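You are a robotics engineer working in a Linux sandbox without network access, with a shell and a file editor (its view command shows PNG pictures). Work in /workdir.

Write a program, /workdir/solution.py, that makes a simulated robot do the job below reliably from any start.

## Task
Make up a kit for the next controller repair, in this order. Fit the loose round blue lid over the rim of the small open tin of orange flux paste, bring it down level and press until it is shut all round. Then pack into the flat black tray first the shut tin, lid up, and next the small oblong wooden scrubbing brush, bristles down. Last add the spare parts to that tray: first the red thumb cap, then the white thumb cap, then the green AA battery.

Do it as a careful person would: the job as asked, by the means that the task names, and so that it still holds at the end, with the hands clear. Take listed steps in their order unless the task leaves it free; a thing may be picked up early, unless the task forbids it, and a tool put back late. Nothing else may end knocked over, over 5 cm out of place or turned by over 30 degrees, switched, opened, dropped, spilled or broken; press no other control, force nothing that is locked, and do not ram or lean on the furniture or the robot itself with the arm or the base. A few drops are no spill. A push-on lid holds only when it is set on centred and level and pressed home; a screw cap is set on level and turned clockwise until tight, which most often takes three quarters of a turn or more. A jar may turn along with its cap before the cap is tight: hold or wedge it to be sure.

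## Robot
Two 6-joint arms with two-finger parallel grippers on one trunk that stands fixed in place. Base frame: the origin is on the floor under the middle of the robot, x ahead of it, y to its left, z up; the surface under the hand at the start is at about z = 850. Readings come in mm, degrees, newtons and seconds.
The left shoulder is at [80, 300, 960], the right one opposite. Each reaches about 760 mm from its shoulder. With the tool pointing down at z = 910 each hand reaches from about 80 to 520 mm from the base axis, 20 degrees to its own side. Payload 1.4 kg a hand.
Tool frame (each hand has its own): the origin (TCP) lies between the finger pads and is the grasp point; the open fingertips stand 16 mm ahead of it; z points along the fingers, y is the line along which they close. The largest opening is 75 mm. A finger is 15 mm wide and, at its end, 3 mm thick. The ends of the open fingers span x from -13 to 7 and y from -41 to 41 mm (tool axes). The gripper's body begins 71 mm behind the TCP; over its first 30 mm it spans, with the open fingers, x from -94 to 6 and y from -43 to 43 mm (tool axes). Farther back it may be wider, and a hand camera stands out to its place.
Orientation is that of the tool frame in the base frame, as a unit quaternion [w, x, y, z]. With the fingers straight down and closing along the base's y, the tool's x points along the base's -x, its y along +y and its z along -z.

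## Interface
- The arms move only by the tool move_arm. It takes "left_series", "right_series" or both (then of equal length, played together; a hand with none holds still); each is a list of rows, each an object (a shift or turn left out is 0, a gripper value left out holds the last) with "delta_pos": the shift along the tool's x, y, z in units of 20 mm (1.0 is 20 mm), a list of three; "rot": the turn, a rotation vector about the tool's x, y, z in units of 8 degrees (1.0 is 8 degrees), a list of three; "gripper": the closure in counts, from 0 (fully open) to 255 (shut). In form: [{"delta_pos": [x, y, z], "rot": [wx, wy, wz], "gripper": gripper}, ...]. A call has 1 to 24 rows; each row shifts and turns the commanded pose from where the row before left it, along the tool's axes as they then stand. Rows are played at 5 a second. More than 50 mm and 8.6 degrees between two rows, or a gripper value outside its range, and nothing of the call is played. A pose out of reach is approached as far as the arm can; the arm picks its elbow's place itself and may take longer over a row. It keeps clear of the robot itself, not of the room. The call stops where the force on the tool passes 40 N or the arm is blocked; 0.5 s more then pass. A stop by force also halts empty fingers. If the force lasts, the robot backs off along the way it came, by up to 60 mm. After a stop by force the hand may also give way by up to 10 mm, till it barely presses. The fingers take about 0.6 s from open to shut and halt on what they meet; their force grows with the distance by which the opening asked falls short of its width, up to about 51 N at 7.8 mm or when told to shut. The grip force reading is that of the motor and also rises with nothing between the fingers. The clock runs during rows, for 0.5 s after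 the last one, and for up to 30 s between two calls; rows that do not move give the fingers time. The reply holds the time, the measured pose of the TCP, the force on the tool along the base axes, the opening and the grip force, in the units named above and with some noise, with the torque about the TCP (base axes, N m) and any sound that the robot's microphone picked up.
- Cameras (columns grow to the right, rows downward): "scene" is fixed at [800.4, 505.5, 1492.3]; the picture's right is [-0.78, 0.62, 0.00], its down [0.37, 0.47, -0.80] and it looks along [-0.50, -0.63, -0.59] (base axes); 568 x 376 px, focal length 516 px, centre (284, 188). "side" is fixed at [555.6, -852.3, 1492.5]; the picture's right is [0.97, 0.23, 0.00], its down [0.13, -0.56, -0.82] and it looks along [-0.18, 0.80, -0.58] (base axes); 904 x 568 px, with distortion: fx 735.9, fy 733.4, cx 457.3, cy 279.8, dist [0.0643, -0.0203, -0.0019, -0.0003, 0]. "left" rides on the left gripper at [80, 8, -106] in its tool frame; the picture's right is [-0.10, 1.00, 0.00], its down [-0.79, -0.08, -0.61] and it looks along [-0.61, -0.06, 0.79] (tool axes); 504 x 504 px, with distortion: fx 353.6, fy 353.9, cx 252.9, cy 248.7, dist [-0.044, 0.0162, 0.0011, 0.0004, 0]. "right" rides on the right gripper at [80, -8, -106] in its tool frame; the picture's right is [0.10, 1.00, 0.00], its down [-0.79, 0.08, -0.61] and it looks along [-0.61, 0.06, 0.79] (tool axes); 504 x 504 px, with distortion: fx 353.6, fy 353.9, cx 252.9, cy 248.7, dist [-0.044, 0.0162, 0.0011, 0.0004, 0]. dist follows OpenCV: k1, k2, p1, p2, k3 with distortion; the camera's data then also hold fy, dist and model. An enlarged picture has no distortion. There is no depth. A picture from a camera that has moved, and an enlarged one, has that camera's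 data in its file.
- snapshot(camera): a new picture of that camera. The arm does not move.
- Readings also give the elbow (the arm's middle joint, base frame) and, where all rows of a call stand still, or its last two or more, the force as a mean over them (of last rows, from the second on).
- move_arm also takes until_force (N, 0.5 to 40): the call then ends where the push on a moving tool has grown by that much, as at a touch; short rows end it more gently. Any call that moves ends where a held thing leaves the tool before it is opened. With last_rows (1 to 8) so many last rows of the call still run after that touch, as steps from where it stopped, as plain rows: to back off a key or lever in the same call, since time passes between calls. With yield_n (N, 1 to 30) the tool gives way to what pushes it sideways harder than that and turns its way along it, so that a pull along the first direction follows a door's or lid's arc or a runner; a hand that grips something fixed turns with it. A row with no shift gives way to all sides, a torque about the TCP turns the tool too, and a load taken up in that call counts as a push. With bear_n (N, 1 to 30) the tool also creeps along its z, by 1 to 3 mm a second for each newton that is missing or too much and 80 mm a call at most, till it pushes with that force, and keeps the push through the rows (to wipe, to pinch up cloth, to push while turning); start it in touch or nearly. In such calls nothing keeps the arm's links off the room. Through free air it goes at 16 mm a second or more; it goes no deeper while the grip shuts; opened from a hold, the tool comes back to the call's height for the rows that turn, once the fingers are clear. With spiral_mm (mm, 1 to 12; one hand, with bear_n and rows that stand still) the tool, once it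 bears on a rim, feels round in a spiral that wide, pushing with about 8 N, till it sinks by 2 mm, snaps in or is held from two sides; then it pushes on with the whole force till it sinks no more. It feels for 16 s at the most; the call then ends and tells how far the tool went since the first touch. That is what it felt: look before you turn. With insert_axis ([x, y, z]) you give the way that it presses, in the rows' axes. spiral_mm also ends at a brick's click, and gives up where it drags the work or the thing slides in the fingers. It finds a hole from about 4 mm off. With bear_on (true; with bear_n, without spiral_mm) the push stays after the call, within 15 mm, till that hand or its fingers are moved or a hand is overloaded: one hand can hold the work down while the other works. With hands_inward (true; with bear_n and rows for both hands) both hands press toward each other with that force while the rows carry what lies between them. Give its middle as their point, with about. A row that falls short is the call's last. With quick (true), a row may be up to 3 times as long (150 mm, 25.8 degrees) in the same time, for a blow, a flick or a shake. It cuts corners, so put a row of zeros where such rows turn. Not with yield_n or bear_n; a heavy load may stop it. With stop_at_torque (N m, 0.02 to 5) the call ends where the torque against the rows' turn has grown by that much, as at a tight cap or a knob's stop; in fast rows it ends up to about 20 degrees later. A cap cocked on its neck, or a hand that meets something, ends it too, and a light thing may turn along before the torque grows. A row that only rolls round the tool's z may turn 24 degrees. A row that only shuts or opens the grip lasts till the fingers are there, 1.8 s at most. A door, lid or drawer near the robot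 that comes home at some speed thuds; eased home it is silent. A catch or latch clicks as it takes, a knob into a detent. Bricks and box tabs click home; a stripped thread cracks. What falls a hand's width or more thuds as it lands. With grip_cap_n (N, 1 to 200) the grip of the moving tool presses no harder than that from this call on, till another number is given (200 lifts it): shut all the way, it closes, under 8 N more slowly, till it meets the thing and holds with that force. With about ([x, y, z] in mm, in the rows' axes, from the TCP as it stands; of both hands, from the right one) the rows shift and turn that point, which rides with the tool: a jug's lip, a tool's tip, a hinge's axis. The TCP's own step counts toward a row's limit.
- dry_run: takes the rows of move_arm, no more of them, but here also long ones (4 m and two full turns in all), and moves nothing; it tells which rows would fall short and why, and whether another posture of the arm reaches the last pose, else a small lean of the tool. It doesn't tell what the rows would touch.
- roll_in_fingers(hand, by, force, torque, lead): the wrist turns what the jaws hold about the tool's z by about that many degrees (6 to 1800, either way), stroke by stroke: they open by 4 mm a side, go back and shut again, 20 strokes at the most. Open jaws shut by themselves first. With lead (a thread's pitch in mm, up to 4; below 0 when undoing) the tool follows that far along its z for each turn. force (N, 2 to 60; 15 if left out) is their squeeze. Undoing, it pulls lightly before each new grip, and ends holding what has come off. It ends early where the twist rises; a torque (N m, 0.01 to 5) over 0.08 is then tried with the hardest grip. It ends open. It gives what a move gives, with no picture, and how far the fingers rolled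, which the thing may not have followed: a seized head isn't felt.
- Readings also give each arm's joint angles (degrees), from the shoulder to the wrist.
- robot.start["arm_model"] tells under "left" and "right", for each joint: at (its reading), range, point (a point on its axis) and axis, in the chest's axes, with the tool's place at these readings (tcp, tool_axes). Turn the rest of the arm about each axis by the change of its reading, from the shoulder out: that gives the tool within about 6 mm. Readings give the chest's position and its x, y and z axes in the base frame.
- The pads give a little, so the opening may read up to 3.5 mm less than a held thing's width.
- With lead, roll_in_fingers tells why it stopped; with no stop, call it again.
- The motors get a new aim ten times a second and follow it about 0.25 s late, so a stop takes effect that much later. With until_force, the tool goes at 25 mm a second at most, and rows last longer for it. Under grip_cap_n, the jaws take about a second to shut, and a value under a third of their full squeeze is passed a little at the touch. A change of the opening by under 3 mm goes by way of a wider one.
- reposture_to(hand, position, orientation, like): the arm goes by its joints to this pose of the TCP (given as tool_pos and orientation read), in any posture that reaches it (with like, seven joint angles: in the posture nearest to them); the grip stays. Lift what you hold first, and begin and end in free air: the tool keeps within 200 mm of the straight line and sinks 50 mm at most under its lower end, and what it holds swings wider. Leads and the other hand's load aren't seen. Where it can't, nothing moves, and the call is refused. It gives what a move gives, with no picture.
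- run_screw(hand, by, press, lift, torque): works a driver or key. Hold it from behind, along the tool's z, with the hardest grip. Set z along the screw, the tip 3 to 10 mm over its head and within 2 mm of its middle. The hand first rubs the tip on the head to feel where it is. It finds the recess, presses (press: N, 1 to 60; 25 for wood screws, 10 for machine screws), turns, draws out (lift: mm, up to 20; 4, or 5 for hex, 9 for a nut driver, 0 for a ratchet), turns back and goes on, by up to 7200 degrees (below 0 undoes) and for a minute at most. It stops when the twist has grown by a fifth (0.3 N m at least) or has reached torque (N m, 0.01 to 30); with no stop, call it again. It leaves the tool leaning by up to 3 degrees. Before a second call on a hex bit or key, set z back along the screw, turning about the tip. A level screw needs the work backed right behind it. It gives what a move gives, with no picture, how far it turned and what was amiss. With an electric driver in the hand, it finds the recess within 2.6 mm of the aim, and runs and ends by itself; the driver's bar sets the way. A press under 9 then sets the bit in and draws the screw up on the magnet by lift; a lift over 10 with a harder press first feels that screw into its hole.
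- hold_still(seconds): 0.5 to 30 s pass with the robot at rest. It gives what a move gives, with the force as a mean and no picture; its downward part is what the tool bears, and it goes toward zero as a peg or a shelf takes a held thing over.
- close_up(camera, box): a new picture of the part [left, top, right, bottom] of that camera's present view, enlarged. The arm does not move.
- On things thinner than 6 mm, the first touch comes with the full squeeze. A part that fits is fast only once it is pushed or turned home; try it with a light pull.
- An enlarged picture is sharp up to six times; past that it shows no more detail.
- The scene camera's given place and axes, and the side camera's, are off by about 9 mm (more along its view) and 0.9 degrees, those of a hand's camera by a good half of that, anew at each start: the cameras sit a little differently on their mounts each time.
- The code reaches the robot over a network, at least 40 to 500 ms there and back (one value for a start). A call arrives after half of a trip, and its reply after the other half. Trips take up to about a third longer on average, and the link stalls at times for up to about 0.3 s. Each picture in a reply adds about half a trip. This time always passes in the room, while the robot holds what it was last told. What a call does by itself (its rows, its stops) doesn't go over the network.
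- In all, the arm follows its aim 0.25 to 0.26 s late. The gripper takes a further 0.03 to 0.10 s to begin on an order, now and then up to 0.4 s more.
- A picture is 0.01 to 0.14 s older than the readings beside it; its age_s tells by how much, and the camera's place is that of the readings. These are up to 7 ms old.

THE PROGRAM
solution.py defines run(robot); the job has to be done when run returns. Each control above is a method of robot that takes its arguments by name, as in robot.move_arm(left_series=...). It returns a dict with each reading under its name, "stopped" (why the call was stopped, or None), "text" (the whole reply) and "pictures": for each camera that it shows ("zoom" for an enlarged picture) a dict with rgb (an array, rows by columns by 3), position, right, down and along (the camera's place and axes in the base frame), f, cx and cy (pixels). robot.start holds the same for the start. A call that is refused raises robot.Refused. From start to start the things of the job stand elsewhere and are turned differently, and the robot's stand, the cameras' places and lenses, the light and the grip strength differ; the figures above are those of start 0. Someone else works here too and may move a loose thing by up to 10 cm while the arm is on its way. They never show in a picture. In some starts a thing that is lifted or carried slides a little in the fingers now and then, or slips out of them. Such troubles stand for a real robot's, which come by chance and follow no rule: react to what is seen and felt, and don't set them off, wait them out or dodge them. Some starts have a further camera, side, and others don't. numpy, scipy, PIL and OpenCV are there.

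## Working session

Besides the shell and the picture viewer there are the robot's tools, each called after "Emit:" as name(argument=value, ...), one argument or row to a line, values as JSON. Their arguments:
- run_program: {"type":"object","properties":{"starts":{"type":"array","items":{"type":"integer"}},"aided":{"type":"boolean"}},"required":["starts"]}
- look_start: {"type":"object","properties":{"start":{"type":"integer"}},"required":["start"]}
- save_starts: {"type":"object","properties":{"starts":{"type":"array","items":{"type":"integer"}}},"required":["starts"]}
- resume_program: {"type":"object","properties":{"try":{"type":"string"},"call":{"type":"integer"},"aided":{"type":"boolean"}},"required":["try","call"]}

Start 0 reads:
t: 0.0
left_tool_pos: [398.3, 302.7, 885.5]
left_orientation: [0.003, 0.001, 1.0, 0.004]
left_contact_force: [-0.3, -0.5, -0.9]
left_wrist_torque: [0.02, -0.05, 0.03]
left_grip_width: 75.0
left_gripper_force: 0.1
left_joint angles: [-0.2, 26.7, 0.0, 93.2, 59.8, 90.4, -0.3]
left_elbow: [201.4, 301.8, 1193.2]
right_tool_pos: [310.4, -552.9, 886.3]
right_orientation: [0.002, 0.002, 1.0, -0.005]
right_contact_force: [0.5, 0.2, 0.7]
right_wrist_torque: [0.02, 0.02, 0.01]
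right_grip_width: 75.2
right_gripper_force: 0.2
right_joint angles: [-40.5, 27.6, 0.0, 91.6, 60.2, 90.3, -40.4]
right_elbow: [167.4, -393.3, 1194.8]
chest position: [0.2, 0.1, 959.9]
chest axes: [[1.0, 0.0, 0.0], [0.0, 1.0, 0.0], [0.0, 0.0, 1.0]]
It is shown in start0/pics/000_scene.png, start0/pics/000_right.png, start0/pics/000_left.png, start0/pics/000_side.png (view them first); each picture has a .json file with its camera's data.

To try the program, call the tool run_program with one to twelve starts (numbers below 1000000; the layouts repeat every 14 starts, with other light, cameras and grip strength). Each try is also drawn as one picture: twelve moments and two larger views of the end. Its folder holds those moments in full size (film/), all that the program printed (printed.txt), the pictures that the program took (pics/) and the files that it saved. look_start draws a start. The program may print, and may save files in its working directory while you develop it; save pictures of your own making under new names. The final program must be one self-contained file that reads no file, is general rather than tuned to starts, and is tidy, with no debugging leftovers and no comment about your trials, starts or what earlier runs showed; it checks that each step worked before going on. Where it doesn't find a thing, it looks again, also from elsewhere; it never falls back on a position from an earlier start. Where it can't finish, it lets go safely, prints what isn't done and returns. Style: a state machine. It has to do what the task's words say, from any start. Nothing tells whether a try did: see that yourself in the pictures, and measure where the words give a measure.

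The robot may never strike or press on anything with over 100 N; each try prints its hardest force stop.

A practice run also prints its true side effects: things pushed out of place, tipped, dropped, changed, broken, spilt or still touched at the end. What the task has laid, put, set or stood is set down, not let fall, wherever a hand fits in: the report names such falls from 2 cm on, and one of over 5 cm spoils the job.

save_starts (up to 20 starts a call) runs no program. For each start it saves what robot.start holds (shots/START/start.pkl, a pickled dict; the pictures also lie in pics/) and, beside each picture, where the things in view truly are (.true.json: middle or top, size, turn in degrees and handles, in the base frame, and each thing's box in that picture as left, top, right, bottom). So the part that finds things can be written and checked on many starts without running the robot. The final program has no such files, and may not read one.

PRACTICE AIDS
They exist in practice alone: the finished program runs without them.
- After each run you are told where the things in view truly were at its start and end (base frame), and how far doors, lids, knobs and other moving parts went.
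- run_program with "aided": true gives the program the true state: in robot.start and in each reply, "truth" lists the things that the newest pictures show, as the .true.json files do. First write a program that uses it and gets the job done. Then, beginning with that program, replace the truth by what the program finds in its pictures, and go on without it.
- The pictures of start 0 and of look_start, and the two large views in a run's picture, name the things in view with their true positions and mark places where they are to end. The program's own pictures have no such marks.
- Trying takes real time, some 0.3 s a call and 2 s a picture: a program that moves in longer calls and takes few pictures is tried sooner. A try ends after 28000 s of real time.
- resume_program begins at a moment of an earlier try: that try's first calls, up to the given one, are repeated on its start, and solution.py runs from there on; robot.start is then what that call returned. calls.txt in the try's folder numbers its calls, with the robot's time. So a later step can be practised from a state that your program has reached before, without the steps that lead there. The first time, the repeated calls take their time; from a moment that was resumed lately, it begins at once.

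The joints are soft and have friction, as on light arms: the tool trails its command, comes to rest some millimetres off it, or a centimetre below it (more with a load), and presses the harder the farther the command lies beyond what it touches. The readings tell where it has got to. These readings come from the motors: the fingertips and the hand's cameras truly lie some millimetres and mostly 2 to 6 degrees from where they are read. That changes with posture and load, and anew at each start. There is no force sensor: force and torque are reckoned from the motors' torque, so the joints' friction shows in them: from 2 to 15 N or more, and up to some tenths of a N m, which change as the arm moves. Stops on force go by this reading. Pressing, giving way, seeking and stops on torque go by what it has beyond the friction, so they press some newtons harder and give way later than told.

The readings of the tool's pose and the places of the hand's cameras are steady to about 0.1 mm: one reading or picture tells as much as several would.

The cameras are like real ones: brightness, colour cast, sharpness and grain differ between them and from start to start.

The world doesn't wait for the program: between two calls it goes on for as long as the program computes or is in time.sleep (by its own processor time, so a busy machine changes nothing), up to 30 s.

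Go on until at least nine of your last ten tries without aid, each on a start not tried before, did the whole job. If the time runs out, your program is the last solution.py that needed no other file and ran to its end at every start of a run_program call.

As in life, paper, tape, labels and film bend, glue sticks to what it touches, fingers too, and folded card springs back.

```bash
cd /workdir; ls -laR . | head -50; cat start0/pics/*.json; nproc; free -g; python3 -V
```

```text
.:
total 16
drwxr-xr-x  4 agent agent 4096 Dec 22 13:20 .
drwxr-xr-x 22 root  root  4096 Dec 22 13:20 ..
drwxr-xr-x  2 agent agent 4096 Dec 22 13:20 pics
drwxr-xr-x  3 agent agent 4096 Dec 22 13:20 start0

./pics:
total 8
drwxr-xr-x 2 agent agent 4096 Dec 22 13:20 .
drwxr-xr-x 4 agent agent 4096 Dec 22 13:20 ..

./start0:
total 12
drwxr-xr-x 3 agent agent 4096 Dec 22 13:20 .
drwxr-xr-x 4 agent agent 4096 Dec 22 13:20 ..
drwxr-xr-x 2 agent agent 4096 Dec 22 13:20 pics

./start0/pics:
total 1480
drwxr-xr-x 2 agent agent   4096 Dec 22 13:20 .
drwxr-xr-x 3 agent agent   4096 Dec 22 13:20 ..
-rw-r--r-- 1 agent agent    272 Jan  1  1970 000_left.json
-rw-r--r-- 1 agent agent 260028 Jan  1  1970 000_left.png
-rw-r--r-- 1 agent agent    274 Jan  1  1970 000_right.json
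-rw-r--r-- 1 agent agent 266881 Jan  1  1970 000_right.png
-rw-r--r-- 1 agent agent    194 Jan  1  1970 000_scene.json
-rw-r--r-- 1 agent agent 314989 Jan  1  1970 000_scene.png
-rw-r--r-- 1 agent agent    276 Jan  1  1970 000_side.json
-rw-r--r-- 1 agent agent 642435 Jan  1  1970 000_side.png
{"position": [318.4, 309.2, 991.8], "right": [0.0985, 0.9951, 0.0069], "down": [0.7836, -0.0818, 0.6158], "along": [0.6134, -0.0552, -0.7879], "f": 353.6, "cx": 252.9, "cy": 248.7, "fy": 353.9, "dist": [-0.044, 0.0162, 0.0011, 0.0004, 0], "model": "radial", "age_s": 0.04}{"position": [230.2, -558.9, 991.7], "right": [-0.0954, 0.9953, -0.0121], "down": [0.7846, 0.0826, 0.6144], "along": [0.6126, 0.0491, -0.7889], "f": 353.6, "cx": 252.9, "cy": 248.7, "fy": 353.9, "dist": [-0.044, 0.0162, 0.0011, 0.0004, 0], "model": "radial", "age_s": 0.039}{"position": [800.4, 505.5, 1492.3], "right": [-0.7828, 0.6223, 0.0], "down": [0.37, 0.4654, -0.8041], "along": [-0.5004, -0.6294, -0.5945], "f": 516.5, "cx": 284.0, "cy": 188.0, "age_s": 0.018}{"position": [555.6, -852.3, 1492.5], "right": [0.9743, 0.2253, 0.0], "down": [0.1299, -0.5616, -0.8171], "along": [-0.1841, 0.7961, -0.5765], "f": 735.9, "cx": 457.3, "cy": 279.8, "fy": 733.4, "dist": [0.0643, -0.0203, -0.0019, -0.0003, 0], "model": "radial", "age_s": 0.034}2
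               total        used        free      shared  buff/cache   available
Mem:               3           0           3           0           0           3
Swap:              0           0           0
Python 3.13.15
```

View /workdir/start0/pics/000_scene.png

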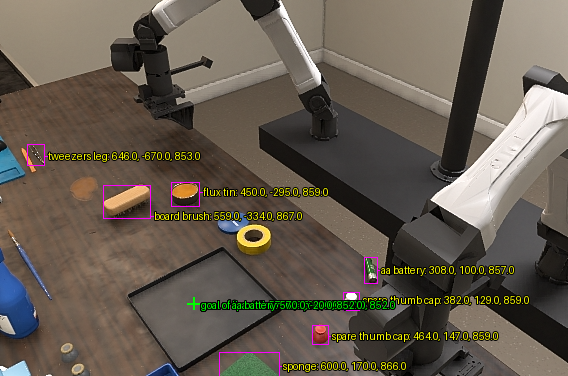

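View /workdir/start0/pics/000_right.png

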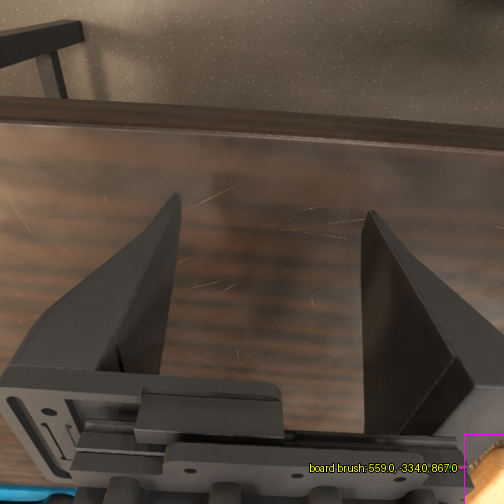

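View /workdir/start0/pics/000_left.png

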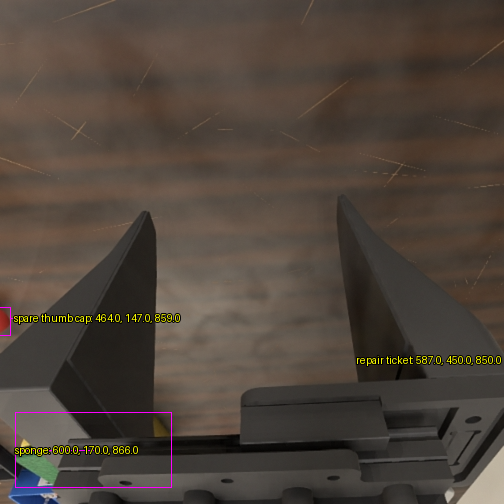

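View /workdir/start0/pics/000_side.png

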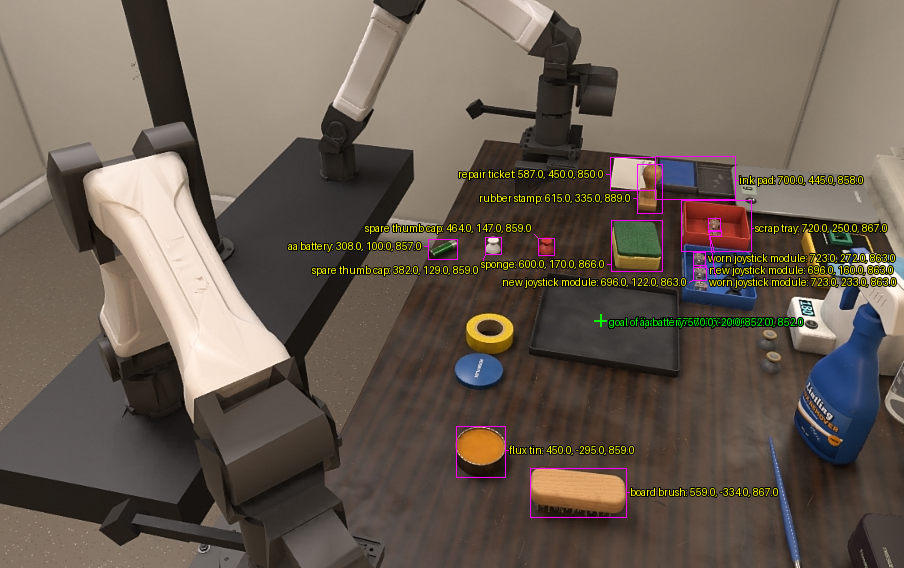

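Emit:
save_starts(
  starts=[0,1,2,3,4,5,6,7,8,9,10,11,12,13,14,15,16,17,18,19],
)

```text
shots/0: start.pkl, pics/000_scene.true.json, pics/000_right.true.json, pics/000_left.true.json, pics/000_side.true.json
shots/1: start.pkl, pics/000_scene.true.json, pics/000_right.true.json, pics/000_left.true.json, pics/000_side.true.json
shots/2: start.pkl, pics/000_scene.true.json, pics/000_right.true.json, pics/000_left.true.json, pics/000_side.true.json
shots/3: start.pkl, pics/000_scene.true.json, pics/000_right.true.json, pics/000_left.true.json, pics/000_side.true.json
shots/4: start.pkl, pics/000_scene.true.json, pics/000_right.true.json, pics/000_left.true.json, pics/000_side.true.json
shots/5: start.pkl, pics/000_scene.true.json, pics/000_right.true.json, pics/000_left.true.json, pics/000_side.true.json
shots/6: start.pkl, pics/000_scene.true.json, pics/000_right.true.json, pics/000_left.true.json, pics/000_side.true.json
shots/7: start.pkl, pics/000_scene.true.json, pics/000_right.true.json, pics/000_left.true.json, pics/000_side.true.json
shots/8: start.pkl, pics/000_scene.true.json, pics/000_right.true.json, pics/000_left.true.json, pics/000_side.true.json
shots/9: start.pkl, pics/000_scene.true.json, pics/000_right.true.json, pics/000_left.true.json, pics/000_side.true.json
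shots/10: start.pkl, pics/000_scene.true.json, pics/000_right.true.json, pics/000_left.true.json, pics/000_side.true.json
shots/11: start.pkl, pics/000_scene.true.json, pics/000_right.true.json, pics/000_left.true.json, pics/000_side.true.json
shots/12: start.pkl, pics/000_scene.true.json, pics/000_right.true.json, pics/000_left.true.json, pics/000_side.true.json
shots/13: start.pkl, pics/000_scene.true.json, pics/000_right.true.json, pics/000_left.true.json, pics/000_side.true.json
shots/14: start.pkl, pics/000_scene.true.json, pics/000_right.true.json, pics/000_left.true.json, pics/000_side.true.json
shots/15: start.pkl, pics/000_scene.true.json, pics/000_right.true.json, pics/000_left.true.json, pics/000_side.true.json
shots/16: start.pkl, pics/000_scene.true.json, pics/000_right.true.json, pics/000_left.true.json, pics/000_side.true.json
shots/17: start.pkl, pics/000_scene.true.json, pics/000_right.true.json, pics/000_left.true.json, pics/000_side.true.json
shots/18: start.pkl, pics/000_scene.true.json, pics/000_right.true.json, pics/000_left.true.json, pics/000_side.true.json
shots/19: start.pkl, pics/000_scene.true.json, pics/000_right.true.json, pics/000_left.true.json, pics/000_side.true.json
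```

```bash
cd /workdir; ls shots/0 shots/0/pics; cat shots/0/pics/000_side.true.json; echo; cat shots/0/pics/000_scene.true.json; python3 -c "
import pickle
d=pickle.load(open('shots/0/start.pkl','rb'))
for k,v in d.items():
    if k=='pictures':
        for c,p in v.items(): print(c,{a:(b if a!='rgb' else b.shape) for a,b in p.items()})
    else: print(k,repr(v))
"; pip list 2>/dev/null
```

```text
shots/0:
pics
start.pkl

shots/0/pics:
000_left.json
000_left.png
000_left.true.json
000_right.json
000_right.png
000_right.true.json
000_scene.json
000_scene.png
000_scene.true.json
000_side.json
000_side.png
000_side.true.json
{"time_s": 0.0, "things": [{"name": "flux tin", "centre": [450.0, -295.0, 859.0], "size": [55.0, 55.0, 18.0], "yaw": -56.0, "tilt": 0, "foot_top_z": [850.0, 868.0], "box": [456, 426, 505, 477]}, {"name": "board tray", "top": [570.0, -20.0, 852.0], "size": [174.0, 184.0], "yaw": -90.0}, {"name": "board brush", "centre": [559.0, -334.0, 867.0], "size": [95.0, 36.0, 34.0], "yaw": 6.0, "tilt": 0, "foot_top_z": [850.0, 884.0], "box": [530, 468, 626, 517]}, {"name": "spare thumb cap", "centre": [464.0, 147.0, 859.0], "size": [25.0, 24.0, 19.0], "yaw": -167.0, "tilt": 0, "foot_top_z": [850.0, 869.0], "box": [538, 238, 554, 255]}, {"name": "spare thumb cap", "centre": [382.0, 129.0, 859.0], "size": [25.0, 24.0, 19.0], "yaw": -121.0, "tilt": 0, "foot_top_z": [850.0, 869.0], "box": [485, 237, 501, 254]}, {"name": "aa battery", "centre": [308.0, 100.0, 857.0], "size": [50.0, 14.0, 15.0], "yaw": -125.0, "tilt": 0, "foot_top_z": [850.0, 864.0], "box": [428, 239, 457, 259]}, {"name": "rubber stamp", "centre": [615.0, 335.0, 889.0], "size": [62.0, 32.0, 78.0], "yaw": -90.0, "tilt": 0, "foot_top_z": [850.0, 928.0], "handles": [[615.0, 335.0, 911.0]], "box": [637,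 164, 662, 213]}, {"name": "repair ticket", "centre": [587.0, 450.0, 850.0], "size": [127.0, 76.0, 0.0], "yaw": -90.0, "tilt": 0, "foot_top_z": [850.0, 850.0], "box": [610, 157, 655, 190]}, {"name": "sponge", "centre": [600.0, 170.0, 866.0], "corners": [[636.0, 130.0, 853.0], [623.0, 219.0, 853.0], [564.0, 210.0, 867.0], [577.0, 121.0, 879.0]], "top_z": 882.0, "box": [611, 220, 662, 271]}, {"name": "ink pad", "centre": [700.0, 445.0, 858.0], "size": [110.0, 144.0, 16.0], "yaw": -90.0, "tilt": 0, "foot_top_z": [850.0, 866.0], "box": [655, 156, 735, 199]}, {"name": "scrap tray", "centre": [720.0, 250.0, 867.0], "size": [104.0, 96.0, 34.0], "yaw": -90.0, "tilt": 0, "foot_top_z": [850.0, 884.0], "box": [681, 200, 751, 251]}, {"name": "worn joystick module", "centre": [723.0, 272.0, 863.0], "size": [21.0, 16.0, 22.0], "yaw": -90.0, "tilt": 0, "foot_top_z": [852.0, 874.0], "box": [708, 218, 720, 231]}, {"name": "new joystick module", "centre": [696.0, 160.0, 863.0], "size": [21.0, 16.0, 22.0], "yaw": -90.0, "tilt": 0, "foot_top_z": [852.0, 874.0], "box": [693, 252, 705, 267]}, {"name": "worn joystick module", "centre": [723.0, 233.0, 863.0], "size": [21.0, 16.0, 22.0], "yaw": -50.0, "tilt": 0, "foot_top_z": [852.0, 874.0], "box": [709, 230, 721, 236]}, {"name": "new joystick module", "centre": [696.0, 122.0, 863.0], "size": [21.0, 16.0, 22.0], "yaw": -90.0, "tilt": 0, "foot_top_z": [852.0, 874.0], "box": [693, 265, 706, 280]}, {"name": "tweezers leg", "centre": [646.0, -670.0, 853.0], "moves": "turns", "axis": [0.0, 0.0, -1.0], "pivot": [643.0, -614.0, 853.0], "now": -0.0, "shut_open": [0.0, 4.0]}]}
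{"time_s": 0.0, "things": [{"name": "flux tin", "centre": [450.0, -295.0, 859.0], "size": [55.0, 55.0, 18.0], "yaw": -56.0, "tilt": 0, "foot_top_z": [850.0, 868.0], "box": [171, 182, 199, 206]}, {"name": "board tray", "top": [570.0, -20.0, 852.0], "size": [174.0, 184.0], "yaw": -90.0}, {"name": "board brush", "centre": [559.0, -334.0, 867.0], "size": [95.0, 36.0, 34.0], "yaw": 6.0, "tilt": 0, "foot_top_z": [850.0, 884.0], "box": [103, 185, 150, 218]}, {"name": "spare thumb cap", "centre": [464.0, 147.0, 859.0], "size": [25.0, 24.0, 19.0], "yaw": -167.0, "tilt": 0, "foot_top_z": [850.0, 869.0], "box": [312, 325, 328, 344]}, {"name": "spare thumb cap", "centre": [382.0, 129.0, 859.0], "size": [25.0, 24.0, 19.0], "yaw": -121.0, "tilt": 0, "foot_top_z": [850.0, 869.0], "box": [343, 292, 359, 310]}, {"name": "aa battery", "centre": [308.0, 100.0, 857.0], "size": [50.0, 14.0, 15.0], "yaw": -125.0, "tilt": 0, "foot_top_z": [850.0, 864.0], "box": [364, 257, 377, 283]}, {"name": "rubber stamp", "centre": [615.0, 335.0, 889.0], "size": [62.0, 32.0, 78.0], "yaw": -90.0, "tilt": 0, "foot_top_z": [850.0, 928.0], "handles": [[615.0, 335.0, 911.0]]}, {"name": "repair ticket", "centre": [587.0, 450.0, 850.0], "size": [127.0, 76.0, 0.0], "yaw": -90.0, "tilt": 0, "foot_top_z": [850.0, 850.0]}, {"name": "sponge", "centre": [600.0, 170.0, 866.0], "corners": [[636.0, 130.0, 853.0], [623.0, 219.0, 853.0], [564.0, 210.0, 867.0], [577.0, 121.0, 879.0]], "top_z": 882.0, "box": [219, 352, 279, 376]}, {"name": "ink pad", "centre": [700.0, 445.0, 858.0], "size": [110.0, 144.0, 16.0], "yaw": -90.0, "tilt": 0, "foot_top_z": [850.0, 866.0]}, {"name": "scrap tray", "centre": [720.0, 250.0, 867.0], "size": [104.0, 96.0, 34.0], "yaw": -90.0, "tilt": 0, "foot_top_z": [850.0, 884.0]}, {"name": "worn joystick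 module", "centre": [723.0, 272.0, 863.0], "size": [21.0, 16.0, 22.0], "yaw": -90.0, "tilt": 0, "foot_top_z": [852.0, 874.0]}, {"name": "new joystick module", "centre": [696.0, 160.0, 863.0], "size": [21.0, 16.0, 22.0], "yaw": -90.0, "tilt": 0, "foot_top_z": [852.0, 874.0]}, {"name": "worn joystick module", "centre": [723.0, 233.0, 863.0], "size": [21.0, 16.0, 22.0], "yaw": -50.0, "tilt": 0, "foot_top_z": [852.0, 874.0]}, {"name": "new joystick module", "centre": [696.0, 122.0, 863.0], "size": [21.0, 16.0, 22.0], "yaw": -90.0, "tilt": 0, "foot_top_z": [852.0, 874.0]}, {"name": "tweezers leg", "centre": [646.0, -670.0, 853.0], "moves": "turns", "axis": [0.0, 0.0, -1.0], "pivot": [643.0, -614.0, 853.0], "now": -0.0, "shut_open": [0.0, 4.0], "box": [27, 144, 44, 165]}]}stopped None
text 't: 0.0\nleft_tool_pos: [398.3, 302.7, 885.5]\nleft_orientation: [0.003, 0.001, 1.0, 0.004]\nleft_contact_force: [-0.3, -0.5, -0.9]\nleft_wrist_torque: [0.02, -0.05, 0.03]\nleft_grip_width: 75.0\nleft_gripper_force: 0.1\nleft_joint angles: [-0.2, 26.7, 0.0, 93.2, 59.8, 90.4, -0.3]\nleft_elbow: [201.4, 301.8, 1193.2]\nright_tool_pos: [310.4, -552.9, 886.3]\nright_orientation: [0.002, 0.002, 1.0, -0.005]\nright_contact_force: [0.5, 0.2, 0.7]\nright_wrist_torque: [0.02, 0.02, 0.01]\nright_grip_width: 75.2\nright_gripper_force: 0.2\nright_joint angles: [-40.5, 27.6, 0.0, 91.6, 60.2, 90.3, -40.4]\nright_elbow: [167.4, -393.3, 1194.8]\nchest position: [0.2, 0.1, 959.9]\nchest axes: [[1.0, 0.0, 0.0], [0.0, 1.0, 0.0], [0.0, 0.0, 1.0]]'
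t 0.0
left_tool_pos [398.3, 302.7, 885.5]
left_orientation [0.003, 0.001, 1.0, 0.004]
left_contact_force [-0.3, -0.5, -0.9]
left_wrist_torque [0.02, -0.05, 0.03]
left_grip_width 75.0
left_gripper_force 0.1
left_joint angles [-0.2, 26.7, 0.0, 93.2, 59.8, 90.4, -0.3]
left_elbow [201.4, 301.8, 1193.2]
right_tool_pos [310.4, -552.9, 886.3]
right_orientation [0.002, 0.002, 1.0, -0.005]
right_contact_force [0.5, 0.2, 0.7]
right_wrist_torque [0.02, 0.02, 0.01]
right_grip_width 75.2
right_gripper_force 0.2
right_joint angles [-40.5, 27.6, 0.0, 91.6, 60.2, 90.3, -40.4]
right_elbow [167.4, -393.3, 1194.8]
chest position [0.2, 0.1, 959.9]
chest axes [[1.0, 0.0, 0.0], [0.0, 1.0, 0.0], [0.0, 0.0, 1.0]]
scene {'position': array([ 800.4,  505.5, 1492.3]), 'right': array([-0.7828,  0.6223,  0.    ]), 'down': array([ 0.37  ,  0.4654, -0.8041]), 'along': array([-0.5004, -0.6294, -0.5945]), 'f': 516.5, 'cx': 284.0, 'cy': 188.0, 'age_s': 0.018, 'rgb': (376, 568, 3)}
right {'position': array([ 230.2, -558.9,  991.7]), 'right': array([-0.0954,  0.9953, -0.0121]), 'down': array([0.7846, 0.0826, 0.6144]), 'along': array([ 0.6126,  0.0491, -0.7889]), 'f': 353.6, 'cx': 252.9, 'cy': 248.7, 'fy': 353.9, 'dist': array([-0.044 ,  0.0162,  0.0011,  0.0004,  0.    ]), 'model': 'radial', 'age_s': 0.039, 'rgb': (504, 504, 3)}
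left {'position': array([318.4, 309.2, 991.8]), 'right': array([0.0985, 0.9951, 0.0069]), 'down': array([ 0.7836, -0.0818,  0.6158]), 'along': array([ 0.6134, -0.0552, -0.7879]), 'f': 353.6, 'cx': 252.9, 'cy': 248.7, 'fy': 353.9, 'dist': array([-0.044 ,  0.0162,  0.0011,  0.0004,  0.    ]), 'model': 'radial', 'age_s': 0.04, 'rgb': (504, 504, 3)}
side {'position': array([ 555.6, -852.3, 1492.5]), 'right': array([0.9743, 0.2253, 0.    ]), 'down': array([ 0.1299, -0.5616, -0.8171]), 'along': array([-0.1841,  0.7961, -0.5765]), 'f': 735.9, 'cx': 457.3, 'cy': 279.8, 'fy': 733.4, 'dist': array([ 0.0643, -0.0203, -0.0019, -0.0003,  0.    ]), 'model': 'radial', 'age_s': 0.034, 'rgb': (568, 904, 3)}
arm_model {'left': {'at': [-0.23, 26.69, 0.0, 93.15, 59.84, 90.39, -0.31], 'range': [[-148.0, 173.0], [-88.0, 118.0], [0.0, 0.0], [2.0, 175.0], [-88.0, 88.0], [2.0, 178.0], [-118.0, 118.0]], 'point': [[60.0, 300.0, -40.9], [80.0, 300.1, 0.0], [80.0, 300.1, 0.0], [198.6, 300.5, 235.9], [440.9, 301.5, 166.0], [480.8, 301.7, 92.2], [441.5, 301.8, 56.7]], 'axis': [[0.0, 0.0, -1.0], [-0.004, 1.0, 0.0], [0.0, 0.0, 0.0], [-0.004, 1.0, 0.0], [-0.004, 1.0, 0.0], [1.0, 0.004, 0.0055], [-0.0055, -0.0068, 1.0]], 'slides': [False, False, False, False, False, False, False], 'tcp': [398.3, 302.7, -74.5], 'tool_axes': [[-1.0, 0.0013, -0.0055], [0.0013, 1.0, 0.0068], [0.0055, 0.0068, -1.0]]}, 'right': {'at': [-40.53, 27.61, 0.0, 91.57, 60.22, 90.34, -40.38], 'range': [[-148.0, 173.0], [-88.0, 118.0], [0.0, 0.0], [2.0, 175.0], [-88.0, 88.0], [2.0, 178.0], [-118.0, 118.0]], 'point': [[60.0, -300.0, -40.9], [75.2, -313.0, 0.0], [75.2, -313.0, 0.0], [168.2, -392.5, 233.9], [353.0, -550.5, 166.9], [383.6, -576.7, 93.3], [353.7, -551.4, 57.6]], 'axis': [[0.0, 0.0, 1.0], [0.6498, 0.7601, 0.0], [0.0, 0.0, 0.0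], [0.6498, 0.7601, 0.0], [0.6498, 0.7601, 0.0], [-0.76, 0.6498, -0.0105], [0.0042, -0.0113, -0.9999]], 'slides': [False, False, False, False, False, False, False], 'tcp': [310.3, -552.8, -73.6], 'tool_axes': [[-1.0, 0.0027, -0.0042], [0.0027, 0.9999, -0.0113], [0.0042, -0.0113, -0.9999]]}}
```

```bash
cd /workdir; cat > lib0.py <<'E'
import pickle, json, glob, numpy as np
def load(s):
    d=pickle.load(open(f'shots/{s}/start.pkl','rb'))
    tr=json.load(open(f'shots/{s}/pics/000_scene.true.json'))['things']
    return d,tr
E
python3 -c "
from lib0 import *
import cv2,scipy; print(cv2.__version__,scipy.__version__,np.__version__)
for s in range(20):
    d,tr=load(s)
    print('---',s,list(d['pictures']),d['left_tool_pos'],d['right_tool_pos'],d['chest position'],d['chest axes'][0])
    for c in ('scene','side'):
        if c in d['pictures']:
            p=d['pictures'][c]; print('   ',c,p['position'],p['along'],p['f'],p['rgb'].shape)
    for t in tr:
        if t['name'] in('flux tin','board tray','board brush','spare thumb cap','aa battery') or 'lid' in t['name']:
            print('   ',t['name'],t.get('centre',t.get('top')),t['size'],t['yaw'],t.get('tilt'),t.get('box'))
"
```

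```text
4.12.0 1.16.1 2.3.5
--- 0 ['scene', 'right', 'left', 'side'] [398.3, 302.7, 885.5] [310.4, -552.9, 886.3] [0.2, 0.1, 959.9] [1.0, 0.0, 0.0]
    scene [ 800.4  505.5 1492.3] [-0.5004 -0.6294 -0.5945] 516.5 (376, 568, 3)
    side [ 555.6 -852.3 1492.5] [-0.1841  0.7961 -0.5765] 735.9 (568, 904, 3)
    flux tin [450.0, -295.0, 859.0] [55.0, 55.0, 18.0] -56.0 0 [171, 182, 199, 206]
    board tray [570.0, -20.0, 852.0] [174.0, 184.0] -90.0 None None
    board brush [559.0, -334.0, 867.0] [95.0, 36.0, 34.0] 6.0 0 [103, 185, 150, 218]
    spare thumb cap [464.0, 147.0, 859.0] [25.0, 24.0, 19.0] -167.0 0 [312, 325, 328, 344]
    spare thumb cap [382.0, 129.0, 859.0] [25.0, 24.0, 19.0] -121.0 0 [343, 292, 359, 310]
    aa battery [308.0, 100.0, 857.0] [50.0, 14.0, 15.0] -125.0 0 [364, 257, 377, 283]
--- 1 ['scene', 'right', 'left', 'side'] [394.3, 302.5, 890.5] [278.6, -581.0, 887.6] [0.1, -0.0, 960.0] [1.0, 0.0, 0.0]
    scene [ 574.7 -940.6 1506.4] [-0.0924  0.8082 -0.5816] 516.5 (376, 568, 3)
    side [ 723.8  549.3 1622.3] [-0.2307 -0.7149 -0.66  ] 762.4 (568, 904, 3)
    flux tin [519.0, -337.0, 859.0] [55.0, 55.0, 18.0] -62.0 0 [279, 268, 312, 300]
    board tray [620.0, -70.0, 852.0] [174.0, 184.0] -90.0 None None
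    board brush [690.0, -353.0, 867.0] [95.0, 36.0, 34.0] -41.0 0 [373, 271, 429, 319]
    spare thumb cap [512.0, 68.0, 859.0] [25.0, 24.0, 19.0] -49.0 0 [304, 150, 315, 161]
    spare thumb cap [450.0, 26.0, 859.0] [25.0, 24.0, 19.0] 134.0 0 [275, 158, 286, 170]
    aa battery [352.0, -54.0, 857.0] [50.0, 14.0, 15.0] -126.0 0 [221, 175, 242, 190]
    flux tin lid [470.0, -210.0, 854.0] [62.0, 62.0, 8.0] -90.0 0 [260, 223, 292, 247]
--- 2 ['scene', 'right', 'left', 'side'] [398.8, 300.8, 885.7] [330.7, -533.2, 886.9] [0.1, -0.1, 960.1] [1.0, 0.0, 0.0]
    scene [  893.  -1019.1  1639.9] [-0.4232  0.7185 -0.552 ] 516.5 (376, 568, 3)
    side [ 810.5  483.2 1458.8] [-0.5355 -0.6101 -0.584 ] 762.4 (568, 904, 3)
    flux tin [454.0, -277.0, 859.0] [55.0, 55.0, 18.0] -33.0 0 [275, 248, 300, 271]
    board tray [570.0, 30.0, 852.0] [174.0, 184.0] -90.0 None None
    board brush [555.0, -193.0, 867.0] [95.0, 36.0, 34.0] 11.0 0 [324, 237, 367, 263]
    spare thumb cap [458.0, 177.0, 859.0] [25.0, 24.0, 19.0] 23.0 0 [365, 164, 373, 173]
    spare thumb cap [309.0, 148.0, 859.0] [25.0, 24.0, 19.0] -167.0 0 [314, 155, 322, 164]
    aa battery [359.0, 50.0, 857.0] [50.0, 14.0, 15.0] 176.0 0 [309, 175, 327, 185]
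    board tray [570.0, 30.0, 856.0] [180.0, 190.0, 12.0] -90.0 0 [339, 179, 434, 239]
--- 3 ['scene', 'right', 'left', 'side'] [398.3, 300.2, 885.7] [396.9, -302.8, 884.7] [-0.0, 0.1, 960.0] [1.0, 0.0, 0.0]
    scene [ 825.3  192.7 1659.1] [-0.5001 -0.285  -0.8178] 516.5 (376, 568, 3)
    side [ 891.1 -472.  1941.2] [-0.424   0.3635 -0.8295] 762.4 (568, 904, 3)
    flux tin [512.0, -178.0, 859.0] [55.0, 55.0, 18.0] 131.0 0 [180, 228, 212, 261]
    board tray [570.0, -20.0, 852.0] [174.0, 184.0] -90.0 None None
    board brush [510.0, -286.0, 867.0] [95.0, 36.0, 34.0] 7.0 0 [126, 191, 167, 239]
    spare thumb cap [458.0, 118.0, 859.0] [25.0, 24.0, 19.0] -40.0 0 [353, 288, 368, 305]
    spare thumb cap [368.0, 77.0, 859.0] [25.0, 24.0, 19.0] 70.0 0 [354, 237, 368, 252]
    aa battery [371.0, 19.0, 857.0] [50.0, 14.0, 15.0] -139.0 0 [324, 218, 338, 245]
    flux tin lid [420.0, -160.0, 854.0] [62.0, 62.0, 8.0] -90.0 0 [216, 198, 249, 227]
--- 4 ['scene', 'right', 'left', 'side'] [394.6, 297.2, 887.4] [313.1, -550.2, 886.2] [-0.1, -0.1, 960.1] [1.0, 0.0, 0.0]
    scene [ 414.2 -684.4 1714.6] [ 0.0437  0.6462 -0.7619] 516.5 (376, 568, 3)
    side [  81.3  292.4 1713.8] [ 0.3679 -0.4344 -0.8221] 753.3 (568, 904, 3)
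    flux tin [477.0, -274.0, 859.0] [55.0, 55.0, 18.0] 25.0 0 [286, 297, 317, 330]
    board tray [620.0, -20.0, 852.0] [174.0, 184.0] -90.0 None None
    board brush [659.0, -245.0, 867.0] [95.0, 36.0, 34.0] 143.0 0 [374, 270, 427, 309]
    spare thumb cap [494.0, 144.0, 859.0] [25.0, 24.0, 19.0] -91.0 0 [286, 140, 297, 152]
    spare thumb cap [438.0, 111.0, 859.0] [25.0, 24.0, 19.0] 124.0 0 [263, 151, 274, 164]
    aa battery [393.0, 39.0, 857.0] [50.0, 14.0, 15.0] -154.0 0 [237, 176, 260, 190]
    board tray [620.0, -20.0, 856.0] [180.0, 190.0, 12.0] -90.0 0 [309, 164, 411, 238]
--- 5 ['scene', 'right', 'left', 'side'] [397.9, 297.5, 885.4] [310.8, -553.6, 887.0] [0.0, -0.1, 960.0] [1.0, 0.0, 0.0]
    scene [  459.3 -1138.9  1745. ] [ 0.026   0.8048 -0.593 ] 516.5 (376, 568, 3)
    side [ 764.5  548.6 1540. ] [-0.3605 -0.684  -0.6342] 762.4 (568, 904, 3)
    flux tin [541.0, -320.0, 859.0] [55.0, 55.0, 18.0] 152.0 0 [296, 282, 319, 305]
    board tray [610.0, -3.0, 852.0] [174.0, 184.0] 2.0 None None
    board brush [697.0, -262.0, 867.0] [95.0, 36.0, 34.0] 19.0 0 [351, 259, 390, 284]
    spare thumb cap [562.0, 125.0, 859.0] [25.0, 24.0, 19.0] -149.0 0 [300, 179, 309, 188]
    spare thumb cap [450.0, 86.0, 859.0] [25.0, 24.0, 19.0] -87.0 0 [264, 187, 272, 196]
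    aa battery [474.0, -3.0, 857.0] [50.0, 14.0, 15.0] 144.0 0 [268, 205, 285, 216]
    board tray [610.0, -3.0, 856.0] [180.0, 190.0, 12.0] 2.0 0 [290, 188, 361, 235]
--- 6 ['scene', 'right', 'left', 'side'] [398.3, 297.6, 884.5] [397.9, -301.4, 883.8] [-0.0, -0.1, 959.8] [1.0, 0.0, 0.0]
    scene [ 887.6 -493.9 1479.1] [-0.4929  0.5509 -0.6735] 467.6 (376, 568, 3)
    side [  819.5 -1141.9  1980.5] [-0.2043  0.7171 -0.6664] 762.4 (568, 904, 3)
    flux tin [514.0, -219.0, 859.0] [55.0, 55.0, 18.0] -99.0 0 [194, 266, 229, 301]
    board tray [562.0, 18.0, 852.0] [174.0, 184.0] 1.0 None None
    board brush [696.0, -133.0, 867.0] [95.0, 36.0, 34.0] -23.0 0 [311, 282, 357, 341]
    spare thumb cap [465.0, 186.0, 859.0] [25.0, 24.0, 19.0] 24.0 0 [332, 152, 343, 165]
    spare thumb cap [392.0, 154.0, 859.0] [25.0, 24.0, 19.0] 153.0 0 [297, 144, 308, 157]
    aa battery [322.0, 61.0, 857.0] [50.0, 14.0, 15.0] -56.0 0 [245, 147, 255, 166]
    flux tin lid [420.0, -110.0, 854.0] [62.0, 62.0, 8.0] -90.0 0 [206, 209, 239, 235]
    board tray [562.0, 18.0, 856.0] [180.0, 190.0, 12.0] 1.0 0 [256, 175, 392, 281]
--- 7 ['scene', 'right', 'left', 'side'] [397.2, 303.0, 885.7] [394.6, -302.6, 884.8] [-0.1, -0.1, 959.8] [1.0, 0.0, 0.0]
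    scene [ 951.3  337.4 1489.3] [-0.6411 -0.4305 -0.6353] 491.6 (376, 568, 3)
    side [ 689.1 -400.6 1632.5] [-0.3584  0.4173 -0.8351] 570.1 (568, 904, 3)
    flux tin [458.0, -204.0, 859.0] [55.0, 55.0, 18.0] 44.0 0 [177, 193, 207, 220]
    board tray [620.0, 30.0, 852.0] [174.0, 184.0] -90.0 None None
    board brush [561.0, -241.0, 867.0] [95.0, 36.0, 34.0] 91.0 0 [114, 207, 162, 243]
    spare thumb cap [483.0, 181.0, 859.0] [25.0, 24.0, 19.0] 72.0 0 [359, 299, 375, 317]
    spare thumb cap [399.0, 106.0, 859.0] [25.0, 24.0, 19.0] -49.0 0 [342, 247, 357, 263]
    aa battery [466.0, 100.0, 857.0] [50.0, 14.0, 15.0] -146.0 0 [322, 264, 333, 292]
    flux tin lid [470.0, -110.0, 854.0] [62.0, 62.0, 8.0] -90.0 0 [210, 219, 244, 245]
    board tray [620.0, 30.0, 856.0] [180.0, 190.0, 12.0] -90.0 0 [150, 259, 319, 376]
--- 8 ['scene', 'right', 'left', 'side'] [393.5, 302.5, 890.2] [283.4, -574.9, 888.3] [-0.2, 0.1, 960.1] [1.0, 0.0, 0.0]
    scene [ 741.9 -633.8 1714.3] [-0.2921  0.4943 -0.8187] 373.6 (376, 568, 3)
    side [ 779.1  338.5 1714.4] [-0.358  -0.4629 -0.8109] 719.9 (568, 904, 3)
    flux tin [514.0, -327.0, 859.0] [55.0, 55.0, 18.0] 174.0 0 [259, 248, 281, 272]
    board tray [620.0, -70.0, 852.0] [174.0, 184.0] -90.0 None None
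    board brush [723.0, -351.0, 867.0] [95.0, 36.0, 34.0] -129.0 0 [323, 296, 366, 325]
    spare thumb cap [576.0, 135.0, 859.0] [25.0, 24.0, 19.0] 137.0 0 [363, 143, 372, 152]
    spare thumb cap [350.0, 24.0, 859.0] [25.0, 24.0, 19.0] 150.0 0 [281, 138, 289, 148]
    aa battery [474.0, -70.0, 857.0] [50.0, 14.0, 15.0] 31.0 0 [297, 178, 315, 184]
    flux tin lid [470.0, -210.0, 854.0] [62.0, 62.0, 8.0] -90.0 0 [268, 207, 291, 228]
--- 9 ['scene', 'right', 'left', 'side'] [396.4, 302.9, 884.7] [280.2, -575.5, 886.9] [-0.1, 0.1, 960.1] [1.0, 0.0, 0.0]
    scene [ 812.   462.3 1586.1] [-0.4334 -0.6005 -0.672 ] 516.5 (376, 568, 3)
    side [ 577.5 -836.4 1586.2] [-0.1154  0.7419 -0.6605] 678.2 (568, 904, 3)
    flux tin [520.0, -378.0, 859.0] [55.0, 55.0, 18.0] -118.0 0 [158, 164, 185, 187]
    board tray [651.0, -106.0, 852.0] [174.0, 184.0] -95.0 None None
    board brush [698.0, -350.0, 867.0] [95.0, 36.0, 34.0] -156.0 0 [72, 193, 117, 235]
    spare thumb cap [477.0, 152.0, 859.0] [25.0, 24.0, 19.0] -156.0 0 [339, 333, 354, 350]
    spare thumb cap [347.0, 62.0, 859.0] [25.0, 24.0, 19.0] -164.0 0 [361, 260, 375, 276]
    aa battery [386.0, 12.0, 857.0] [50.0, 14.0, 15.0] 172.0 0 [321, 252, 348, 269]
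    flux tin lid [470.0, -210.0, 854.0] [62.0, 62.0, 8.0] -90.0 0 [217, 200, 247, 224]
--- 10 ['scene', 'right', 'left', 'side'] [397.6, 303.3, 884.3] [303.1, -302.3, 884.3] [0.1, 0.0, 959.8] [1.0, 0.0, 0.0]
    scene [ 516.  -738.7 1477.5] [-0.067   0.8004 -0.5958] 474.2 (376, 568, 3)
    side [ 683.9 1007.8 1664.8] [-0.1538 -0.828  -0.5392] 762.4 (568, 904, 3)
    flux tin [425.0, -255.0, 859.0] [55.0, 55.0, 18.0] 40.0 0 [245, 296, 279, 331]
    board tray [618.0, -70.0, 852.0] [174.0, 184.0] -61.0 None None
    board brush [673.0, -261.0, 867.0] [95.0, 36.0, 34.0] -160.0 0 [387, 307, 448, 342]
    spare thumb cap [527.0, 186.0, 859.0] [25.0, 24.0, 19.0] -53.0 0 [326, 160, 336, 172]
    spare thumb cap [341.0, 171.0, 859.0] [25.0, 24.0, 19.0] 120.0 0 [247, 160, 258, 171]
    aa battery [336.0, 126.0, 857.0] [50.0, 14.0, 15.0] 163.0 0 [236, 171, 258, 182]
    flux tin lid [420.0, -110.0, 854.0] [62.0, 62.0, 8.0] -90.0 0 [258, 241, 286, 266]
--- 11 ['scene', 'right', 'left', 'side'] [398.8, 297.5, 885.5] [396.8, -300.9, 884.0] [0.1, -0.1, 960.1] [1.0, 0.0, 0.0]
    scene [ 916.6  428.  1440.7] [-0.6188 -0.5463 -0.5645] 516.5 (376, 568, 3)
    side [ 842.8 -506.5 1440. ] [-0.5069  0.5997 -0.6192] 639.5 (568, 904, 3)
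    flux tin [453.0, -259.0, 859.0] [55.0, 55.0, 18.0] -123.0 0 [164, 188, 195, 213]
    board tray [620.0, -20.0, 852.0] [174.0, 184.0] -90.0 None None
    board brush [582.0, -185.0, 867.0] [95.0, 36.0, 34.0] -32.0 0 [115, 231, 175, 262]
    spare thumb cap [554.0, 120.0, 859.0] [25.0, 24.0, 19.0] 86.0 0 [288, 331, 306, 352]
    spare thumb cap [362.0, 101.0, 859.0] [25.0, 24.0, 19.0] 11.0 0 [357, 255, 372, 272]
    aa battery [389.0, -19.0, 857.0] [50.0, 14.0, 15.0] 134.0 0 [283, 235, 313, 244]
    flux tin lid [470.0, -160.0, 854.0] [62.0, 62.0, 8.0] -90.0 0 [190, 217, 225, 242]
    board tray [620.0, -20.0, 856.0] [180.0, 190.0, 12.0] -90.0 0 [102, 254, 282, 376]
--- 12 ['scene', 'right', 'left', 'side'] [396.4, 297.6, 885.0] [394.5, -302.8, 884.7] [0.1, -0.0, 960.1] [1.0, 0.0, 0.0]
    scene [ 717.6 -622.7 1442.9] [-0.3123  0.736  -0.6006] 466.0 (376, 568, 3)
    side [ 917.8  501.2 1427.2] [-0.5384 -0.6245 -0.5658] 751.5 (568, 904, 3)
    flux tin [495.0, -203.0, 859.0] [55.0, 55.0, 18.0] -27.0 0 [248, 288, 282, 323]
    board tray [640.0, -2.0, 852.0] [174.0, 184.0] 85.0 None None
    board brush [687.0, -161.0, 867.0] [95.0, 36.0, 34.0] -163.0 0 [358, 303, 422, 335]
    spare thumb cap [569.0, 208.0, 859.0] [25.0, 24.0, 19.0] 171.0 0 [367, 173, 379, 185]
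    spare thumb cap [391.0, 55.0, 859.0] [25.0, 24.0, 19.0] -154.0 0 [266, 193, 278, 206]
    aa battery [372.0, 179.0, 857.0] [50.0, 14.0, 15.0] 143.0 0 [278, 159, 294, 175]
    flux tin lid [470.0, -110.0, 854.0] [62.0, 62.0, 8.0] -90.0 0 [257, 251, 291, 279]
--- 13 ['scene', 'right', 'left', 'side'] [396.8, 300.0, 886.4] [319.9, -544.3, 886.8] [-0.1, 0.1, 960.0] [1.0, 0.0, 0.0]
    scene [ 979.6  166.1 1705.4] [-0.5798 -0.2393 -0.7788] 477.2 (376, 568, 3)
    side [ 936.1 -473.6 1705.4] [-0.4943  0.3804 -0.7816] 607.3 (568, 904, 3)
    flux tin [453.0, -303.0, 859.0] [55.0, 55.0, 18.0] -139.0 0 [161, 176, 187, 200]
    board tray [620.0, -20.0, 852.0] [174.0, 184.0] -90.0 None None
    board brush [744.0, -189.0, 867.0] [95.0, 36.0, 34.0] 10.0 0 [127, 291, 163, 345]
    spare thumb cap [560.0, 186.0, 859.0] [25.0, 24.0, 19.0] -152.0 0 [365, 299, 379, 314]
    spare thumb cap [416.0, 121.0, 859.0] [25.0, 24.0, 19.0] 100.0 0 [354, 229, 366, 242]
    aa battery [354.0, 115.0, 857.0] [50.0, 14.0, 15.0] -71.0 0 [354, 208, 378, 216]
    board tray [620.0, -20.0, 856.0] [180.0, 190.0, 12.0] -90.0 0 [194, 241, 320, 360]
--- 14 ['scene', 'right', 'left', 'side'] [397.9, 302.8, 885.8] [309.7, -553.4, 886.9] [0.0, -0.0, 960.1] [1.0, 0.0, 0.0]
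    scene [ 332.8 -666.7 1710.1] [ 0.0599  0.6303 -0.7741] 492.1 (376, 568, 3)
    side [ 664.4  355.3 1709.6] [-0.3572 -0.4612 -0.8122] 737.8 (568, 904, 3)
    flux tin [450.0, -295.0, 859.0] [55.0, 55.0, 18.0] -56.0 0 [313, 306, 344, 339]
    board tray [570.0, -20.0, 852.0] [174.0, 184.0] -90.0 None None
    board brush [559.0, -334.0, 867.0] [95.0, 36.0, 34.0] 6.0 0 [366, 320, 422, 350]
    spare thumb cap [464.0, 147.0, 859.0] [25.0, 24.0, 19.0] -167.0 0 [300, 142, 310, 154]
    spare thumb cap [382.0, 129.0, 859.0] [25.0, 24.0, 19.0] -121.0 0 [266, 150, 277, 162]
    aa battery [308.0, 100.0, 857.0] [50.0, 14.0, 15.0] -125.0 0 [232, 158, 248, 177]
--- 15 ['scene', 'right', 'left', 'side'] [394.4, 300.4, 889.3] [279.1, -580.8, 887.2] [-0.2, 0.1, 960.0] [1.0, 0.0, 0.0]
    scene [ 375.7 -750.6 1717.8] [ 0.1564  0.6157 -0.7723] 516.5 (376, 568, 3)
    side [ 636.5  472.7 1718. ] [-0.1447 -0.6368 -0.7573] 762.4 (568, 904, 3)
    flux tin [519.0, -337.0, 859.0] [55.0, 55.0, 18.0] -62.0 0 [279, 284, 309, 317]
    board tray [620.0, -70.0, 852.0] [174.0, 184.0] -90.0 None None
    board brush [690.0, -353.0, 867.0] [95.0, 36.0, 34.0] -41.0 0 [360, 265, 413, 302]
    spare thumb cap [512.0, 68.0, 859.0] [25.0, 24.0, 19.0] -49.0 0 [237, 139, 248, 152]
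    spare thumb cap [450.0, 26.0, 859.0] [25.0, 24.0, 19.0] 134.0 0 [214, 157, 225, 170]
    aa battery [352.0, -54.0, 857.0] [50.0, 14.0, 15.0] -126.0 0 [171, 189, 188, 211]
    flux tin lid [470.0, -210.0, 854.0] [62.0, 62.0, 8.0] -90.0 0 [236, 236, 267, 265]
--- 16 ['scene', 'right', 'left', 'side'] [398.8, 298.8, 885.6] [330.9, -533.1, 886.8] [-0.0, -0.1, 960.1] [1.0, 0.0, 0.0]
    scene [ 873.2  371.8 1519. ] [-0.6071 -0.4588 -0.6487] 502.7 (376, 568, 3)
    side [ 613.5 -774.1 1524.2] [-0.2629  0.7517 -0.6049] 739.3 (568, 904, 3)
    flux tin [454.0, -277.0, 859.0] [55.0, 55.0, 18.0] -33.0 0 [127, 187, 158, 214]
    board tray [570.0, 30.0, 852.0] [174.0, 184.0] -90.0 None None
    board brush [555.0, -193.0, 867.0] [95.0, 36.0, 34.0] 11.0 0 [105, 223, 153, 270]
    spare thumb cap [458.0, 177.0, 859.0] [25.0, 24.0, 19.0] 23.0 0 [335, 313, 352, 331]
    spare thumb cap [309.0, 148.0, 859.0] [25.0, 24.0, 19.0] -167.0 0 [366, 246, 381, 262]
    aa battery [359.0, 50.0, 857.0] [50.0, 14.0, 15.0] 176.0 0 [299, 235, 323, 257]
    board tray [570.0, 30.0, 856.0] [180.0, 190.0, 12.0] -90.0 0 [135, 258, 305, 376]
--- 17 ['scene', 'right', 'left', 'side'] [398.3, 302.1, 885.8] [397.1, -302.5, 884.5] [-0.0, -0.0, 960.1] [1.0, 0.0, 0.0]
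    scene [ 790.2 -255.3 1664.3] [-0.4623  0.2896 -0.8381] 398.5 (376, 568, 3)
    side [ 469.6  462.  1664.7] [-0.1512 -0.5727 -0.8057] 762.4 (568, 904, 3)
    flux tin [512.0, -178.0, 859.0] [55.0, 55.0, 18.0] 131.0 0 [223, 275, 250, 304]
    board tray [570.0, -20.0, 852.0] [174.0, 184.0] -90.0 None None
    board brush [510.0, -286.0, 867.0] [95.0, 36.0, 34.0] 7.0 0 [168, 292, 206, 338]
    spare thumb cap [458.0, 118.0, 859.0] [25.0, 24.0, 19.0] -40.0 0 [330, 200, 340, 212]
    spare thumb cap [368.0, 77.0, 859.0] [25.0, 24.0, 19.0] 70.0 0 [294, 181, 305, 193]
    aa battery [371.0, 19.0, 857.0] [50.0, 14.0, 15.0] -139.0 0 [269, 193, 291, 204]
    flux tin lid [420.0, -160.0, 854.0] [62.0, 62.0, 8.0] -90.0 0 [210, 239, 237, 265]
--- 18 ['scene', 'right', 'left', 'side'] [396.0, 299.6, 887.4] [313.0, -550.0, 886.4] [0.0, 0.1, 960.2] [1.0, 0.0, 0.0]
    scene [ 532.4 -856.1 1530.6] [-0.1017  0.8092 -0.5787] 516.5 (376, 568, 3)
    side [ 615.8  451.6 1679.7] [-0.242  -0.5707 -0.7847] 758.5 (568, 904, 3)
    flux tin [477.0, -274.0, 859.0] [55.0, 55.0, 18.0] 25.0 0 [275, 298, 308, 331]
    board tray [620.0, -20.0, 852.0] [174.0, 184.0] -90.0 None None
    board brush [659.0, -245.0, 867.0] [95.0, 36.0, 34.0] 143.0 0 [375, 285, 430, 330]
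    spare thumb cap [494.0, 144.0, 859.0] [25.0, 24.0, 19.0] -91.0 0 [313, 171, 324, 183]
    spare thumb cap [438.0, 111.0, 859.0] [25.0, 24.0, 19.0] 124.0 0 [287, 178, 298, 189]
    aa battery [393.0, 39.0, 857.0] [50.0, 14.0, 15.0] -154.0 0 [257, 196, 280, 206]
    board tray [620.0, -20.0, 856.0] [180.0, 190.0, 12.0] -90.0 0 [326, 196, 426, 263]
--- 19 ['scene', 'right', 'left', 'side'] [397.7, 303.3, 886.0] [311.0, -553.5, 887.2] [0.0, -0.0, 959.8] [1.0, 0.0, 0.0]
    scene [  36.1 -546.4 1681.5] [ 0.4566  0.5301 -0.7145] 516.5 (376, 568, 3)
    side [ 248.2  447.4 1680.3] [ 0.2118 -0.5418 -0.8134] 550.0 (568, 904, 3)
    flux tin [541.0, -320.0, 859.0] [55.0, 55.0, 18.0] 152.0 0 [405, 294, 438, 326]
    board tray [610.0, -3.0, 852.0] [174.0, 184.0] 2.0 None None
    board brush [697.0, -262.0, 867.0] [95.0, 36.0, 34.0] 19.0 0 [435, 223, 466, 266]
    spare thumb cap [562.0, 125.0, 859.0] [25.0, 24.0, 19.0] -149.0 0 [271, 169, 282, 181]
    spare thumb cap [450.0, 86.0, 859.0] [25.0, 24.0, 19.0] -87.0 0 [242, 201, 254, 214]
    aa battery [474.0, -3.0, 857.0] [50.0, 14.0, 15.0] 144.0 0 [270, 222, 294, 230]
    board tray [610.0, -3.0, 856.0] [180.0, 190.0, 12.0] 2.0 0 [272, 156, 388, 244]
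```

```bash
cd /workdir; mkdir -p v; python3 -c "
from lib0 import *
import cv2
for g in range(2):
    ims=[]
    for s in range(g*9,g*9+9):
        d,tr=load(s); im=d['pictures']['scene']['rgb'].copy(); im=cv2.resize(im,(568,376)); cv2.putText(im,str(s),(5,25),0,1,(255,255,0),2); ims.append(im)
    M=np.vstack([np.hstack(ims[i*3:i*3+3]) for i in range(3)])
    cv2.imwrite(f'v/scenes{g}.png',M[...,::-1])
for g in range(4):
    ims=[]
    for s in range(g*4,g*4+4):
        d,tr=load(s); im=d['pictures']['side']['rgb'].copy(); im=cv2.resize(im,(904,568));cv2.putText(im,str(s),(5,25),0,1,(255,255,0),2); ims.append(im)
    M=np.vstack([np.hstack(ims[i*2:i*2+2]) for i in range(2)])
    cv2.imwrite(f'v/sides{g}.png',M[...,::-1])
"
```

```text
(no output)
```

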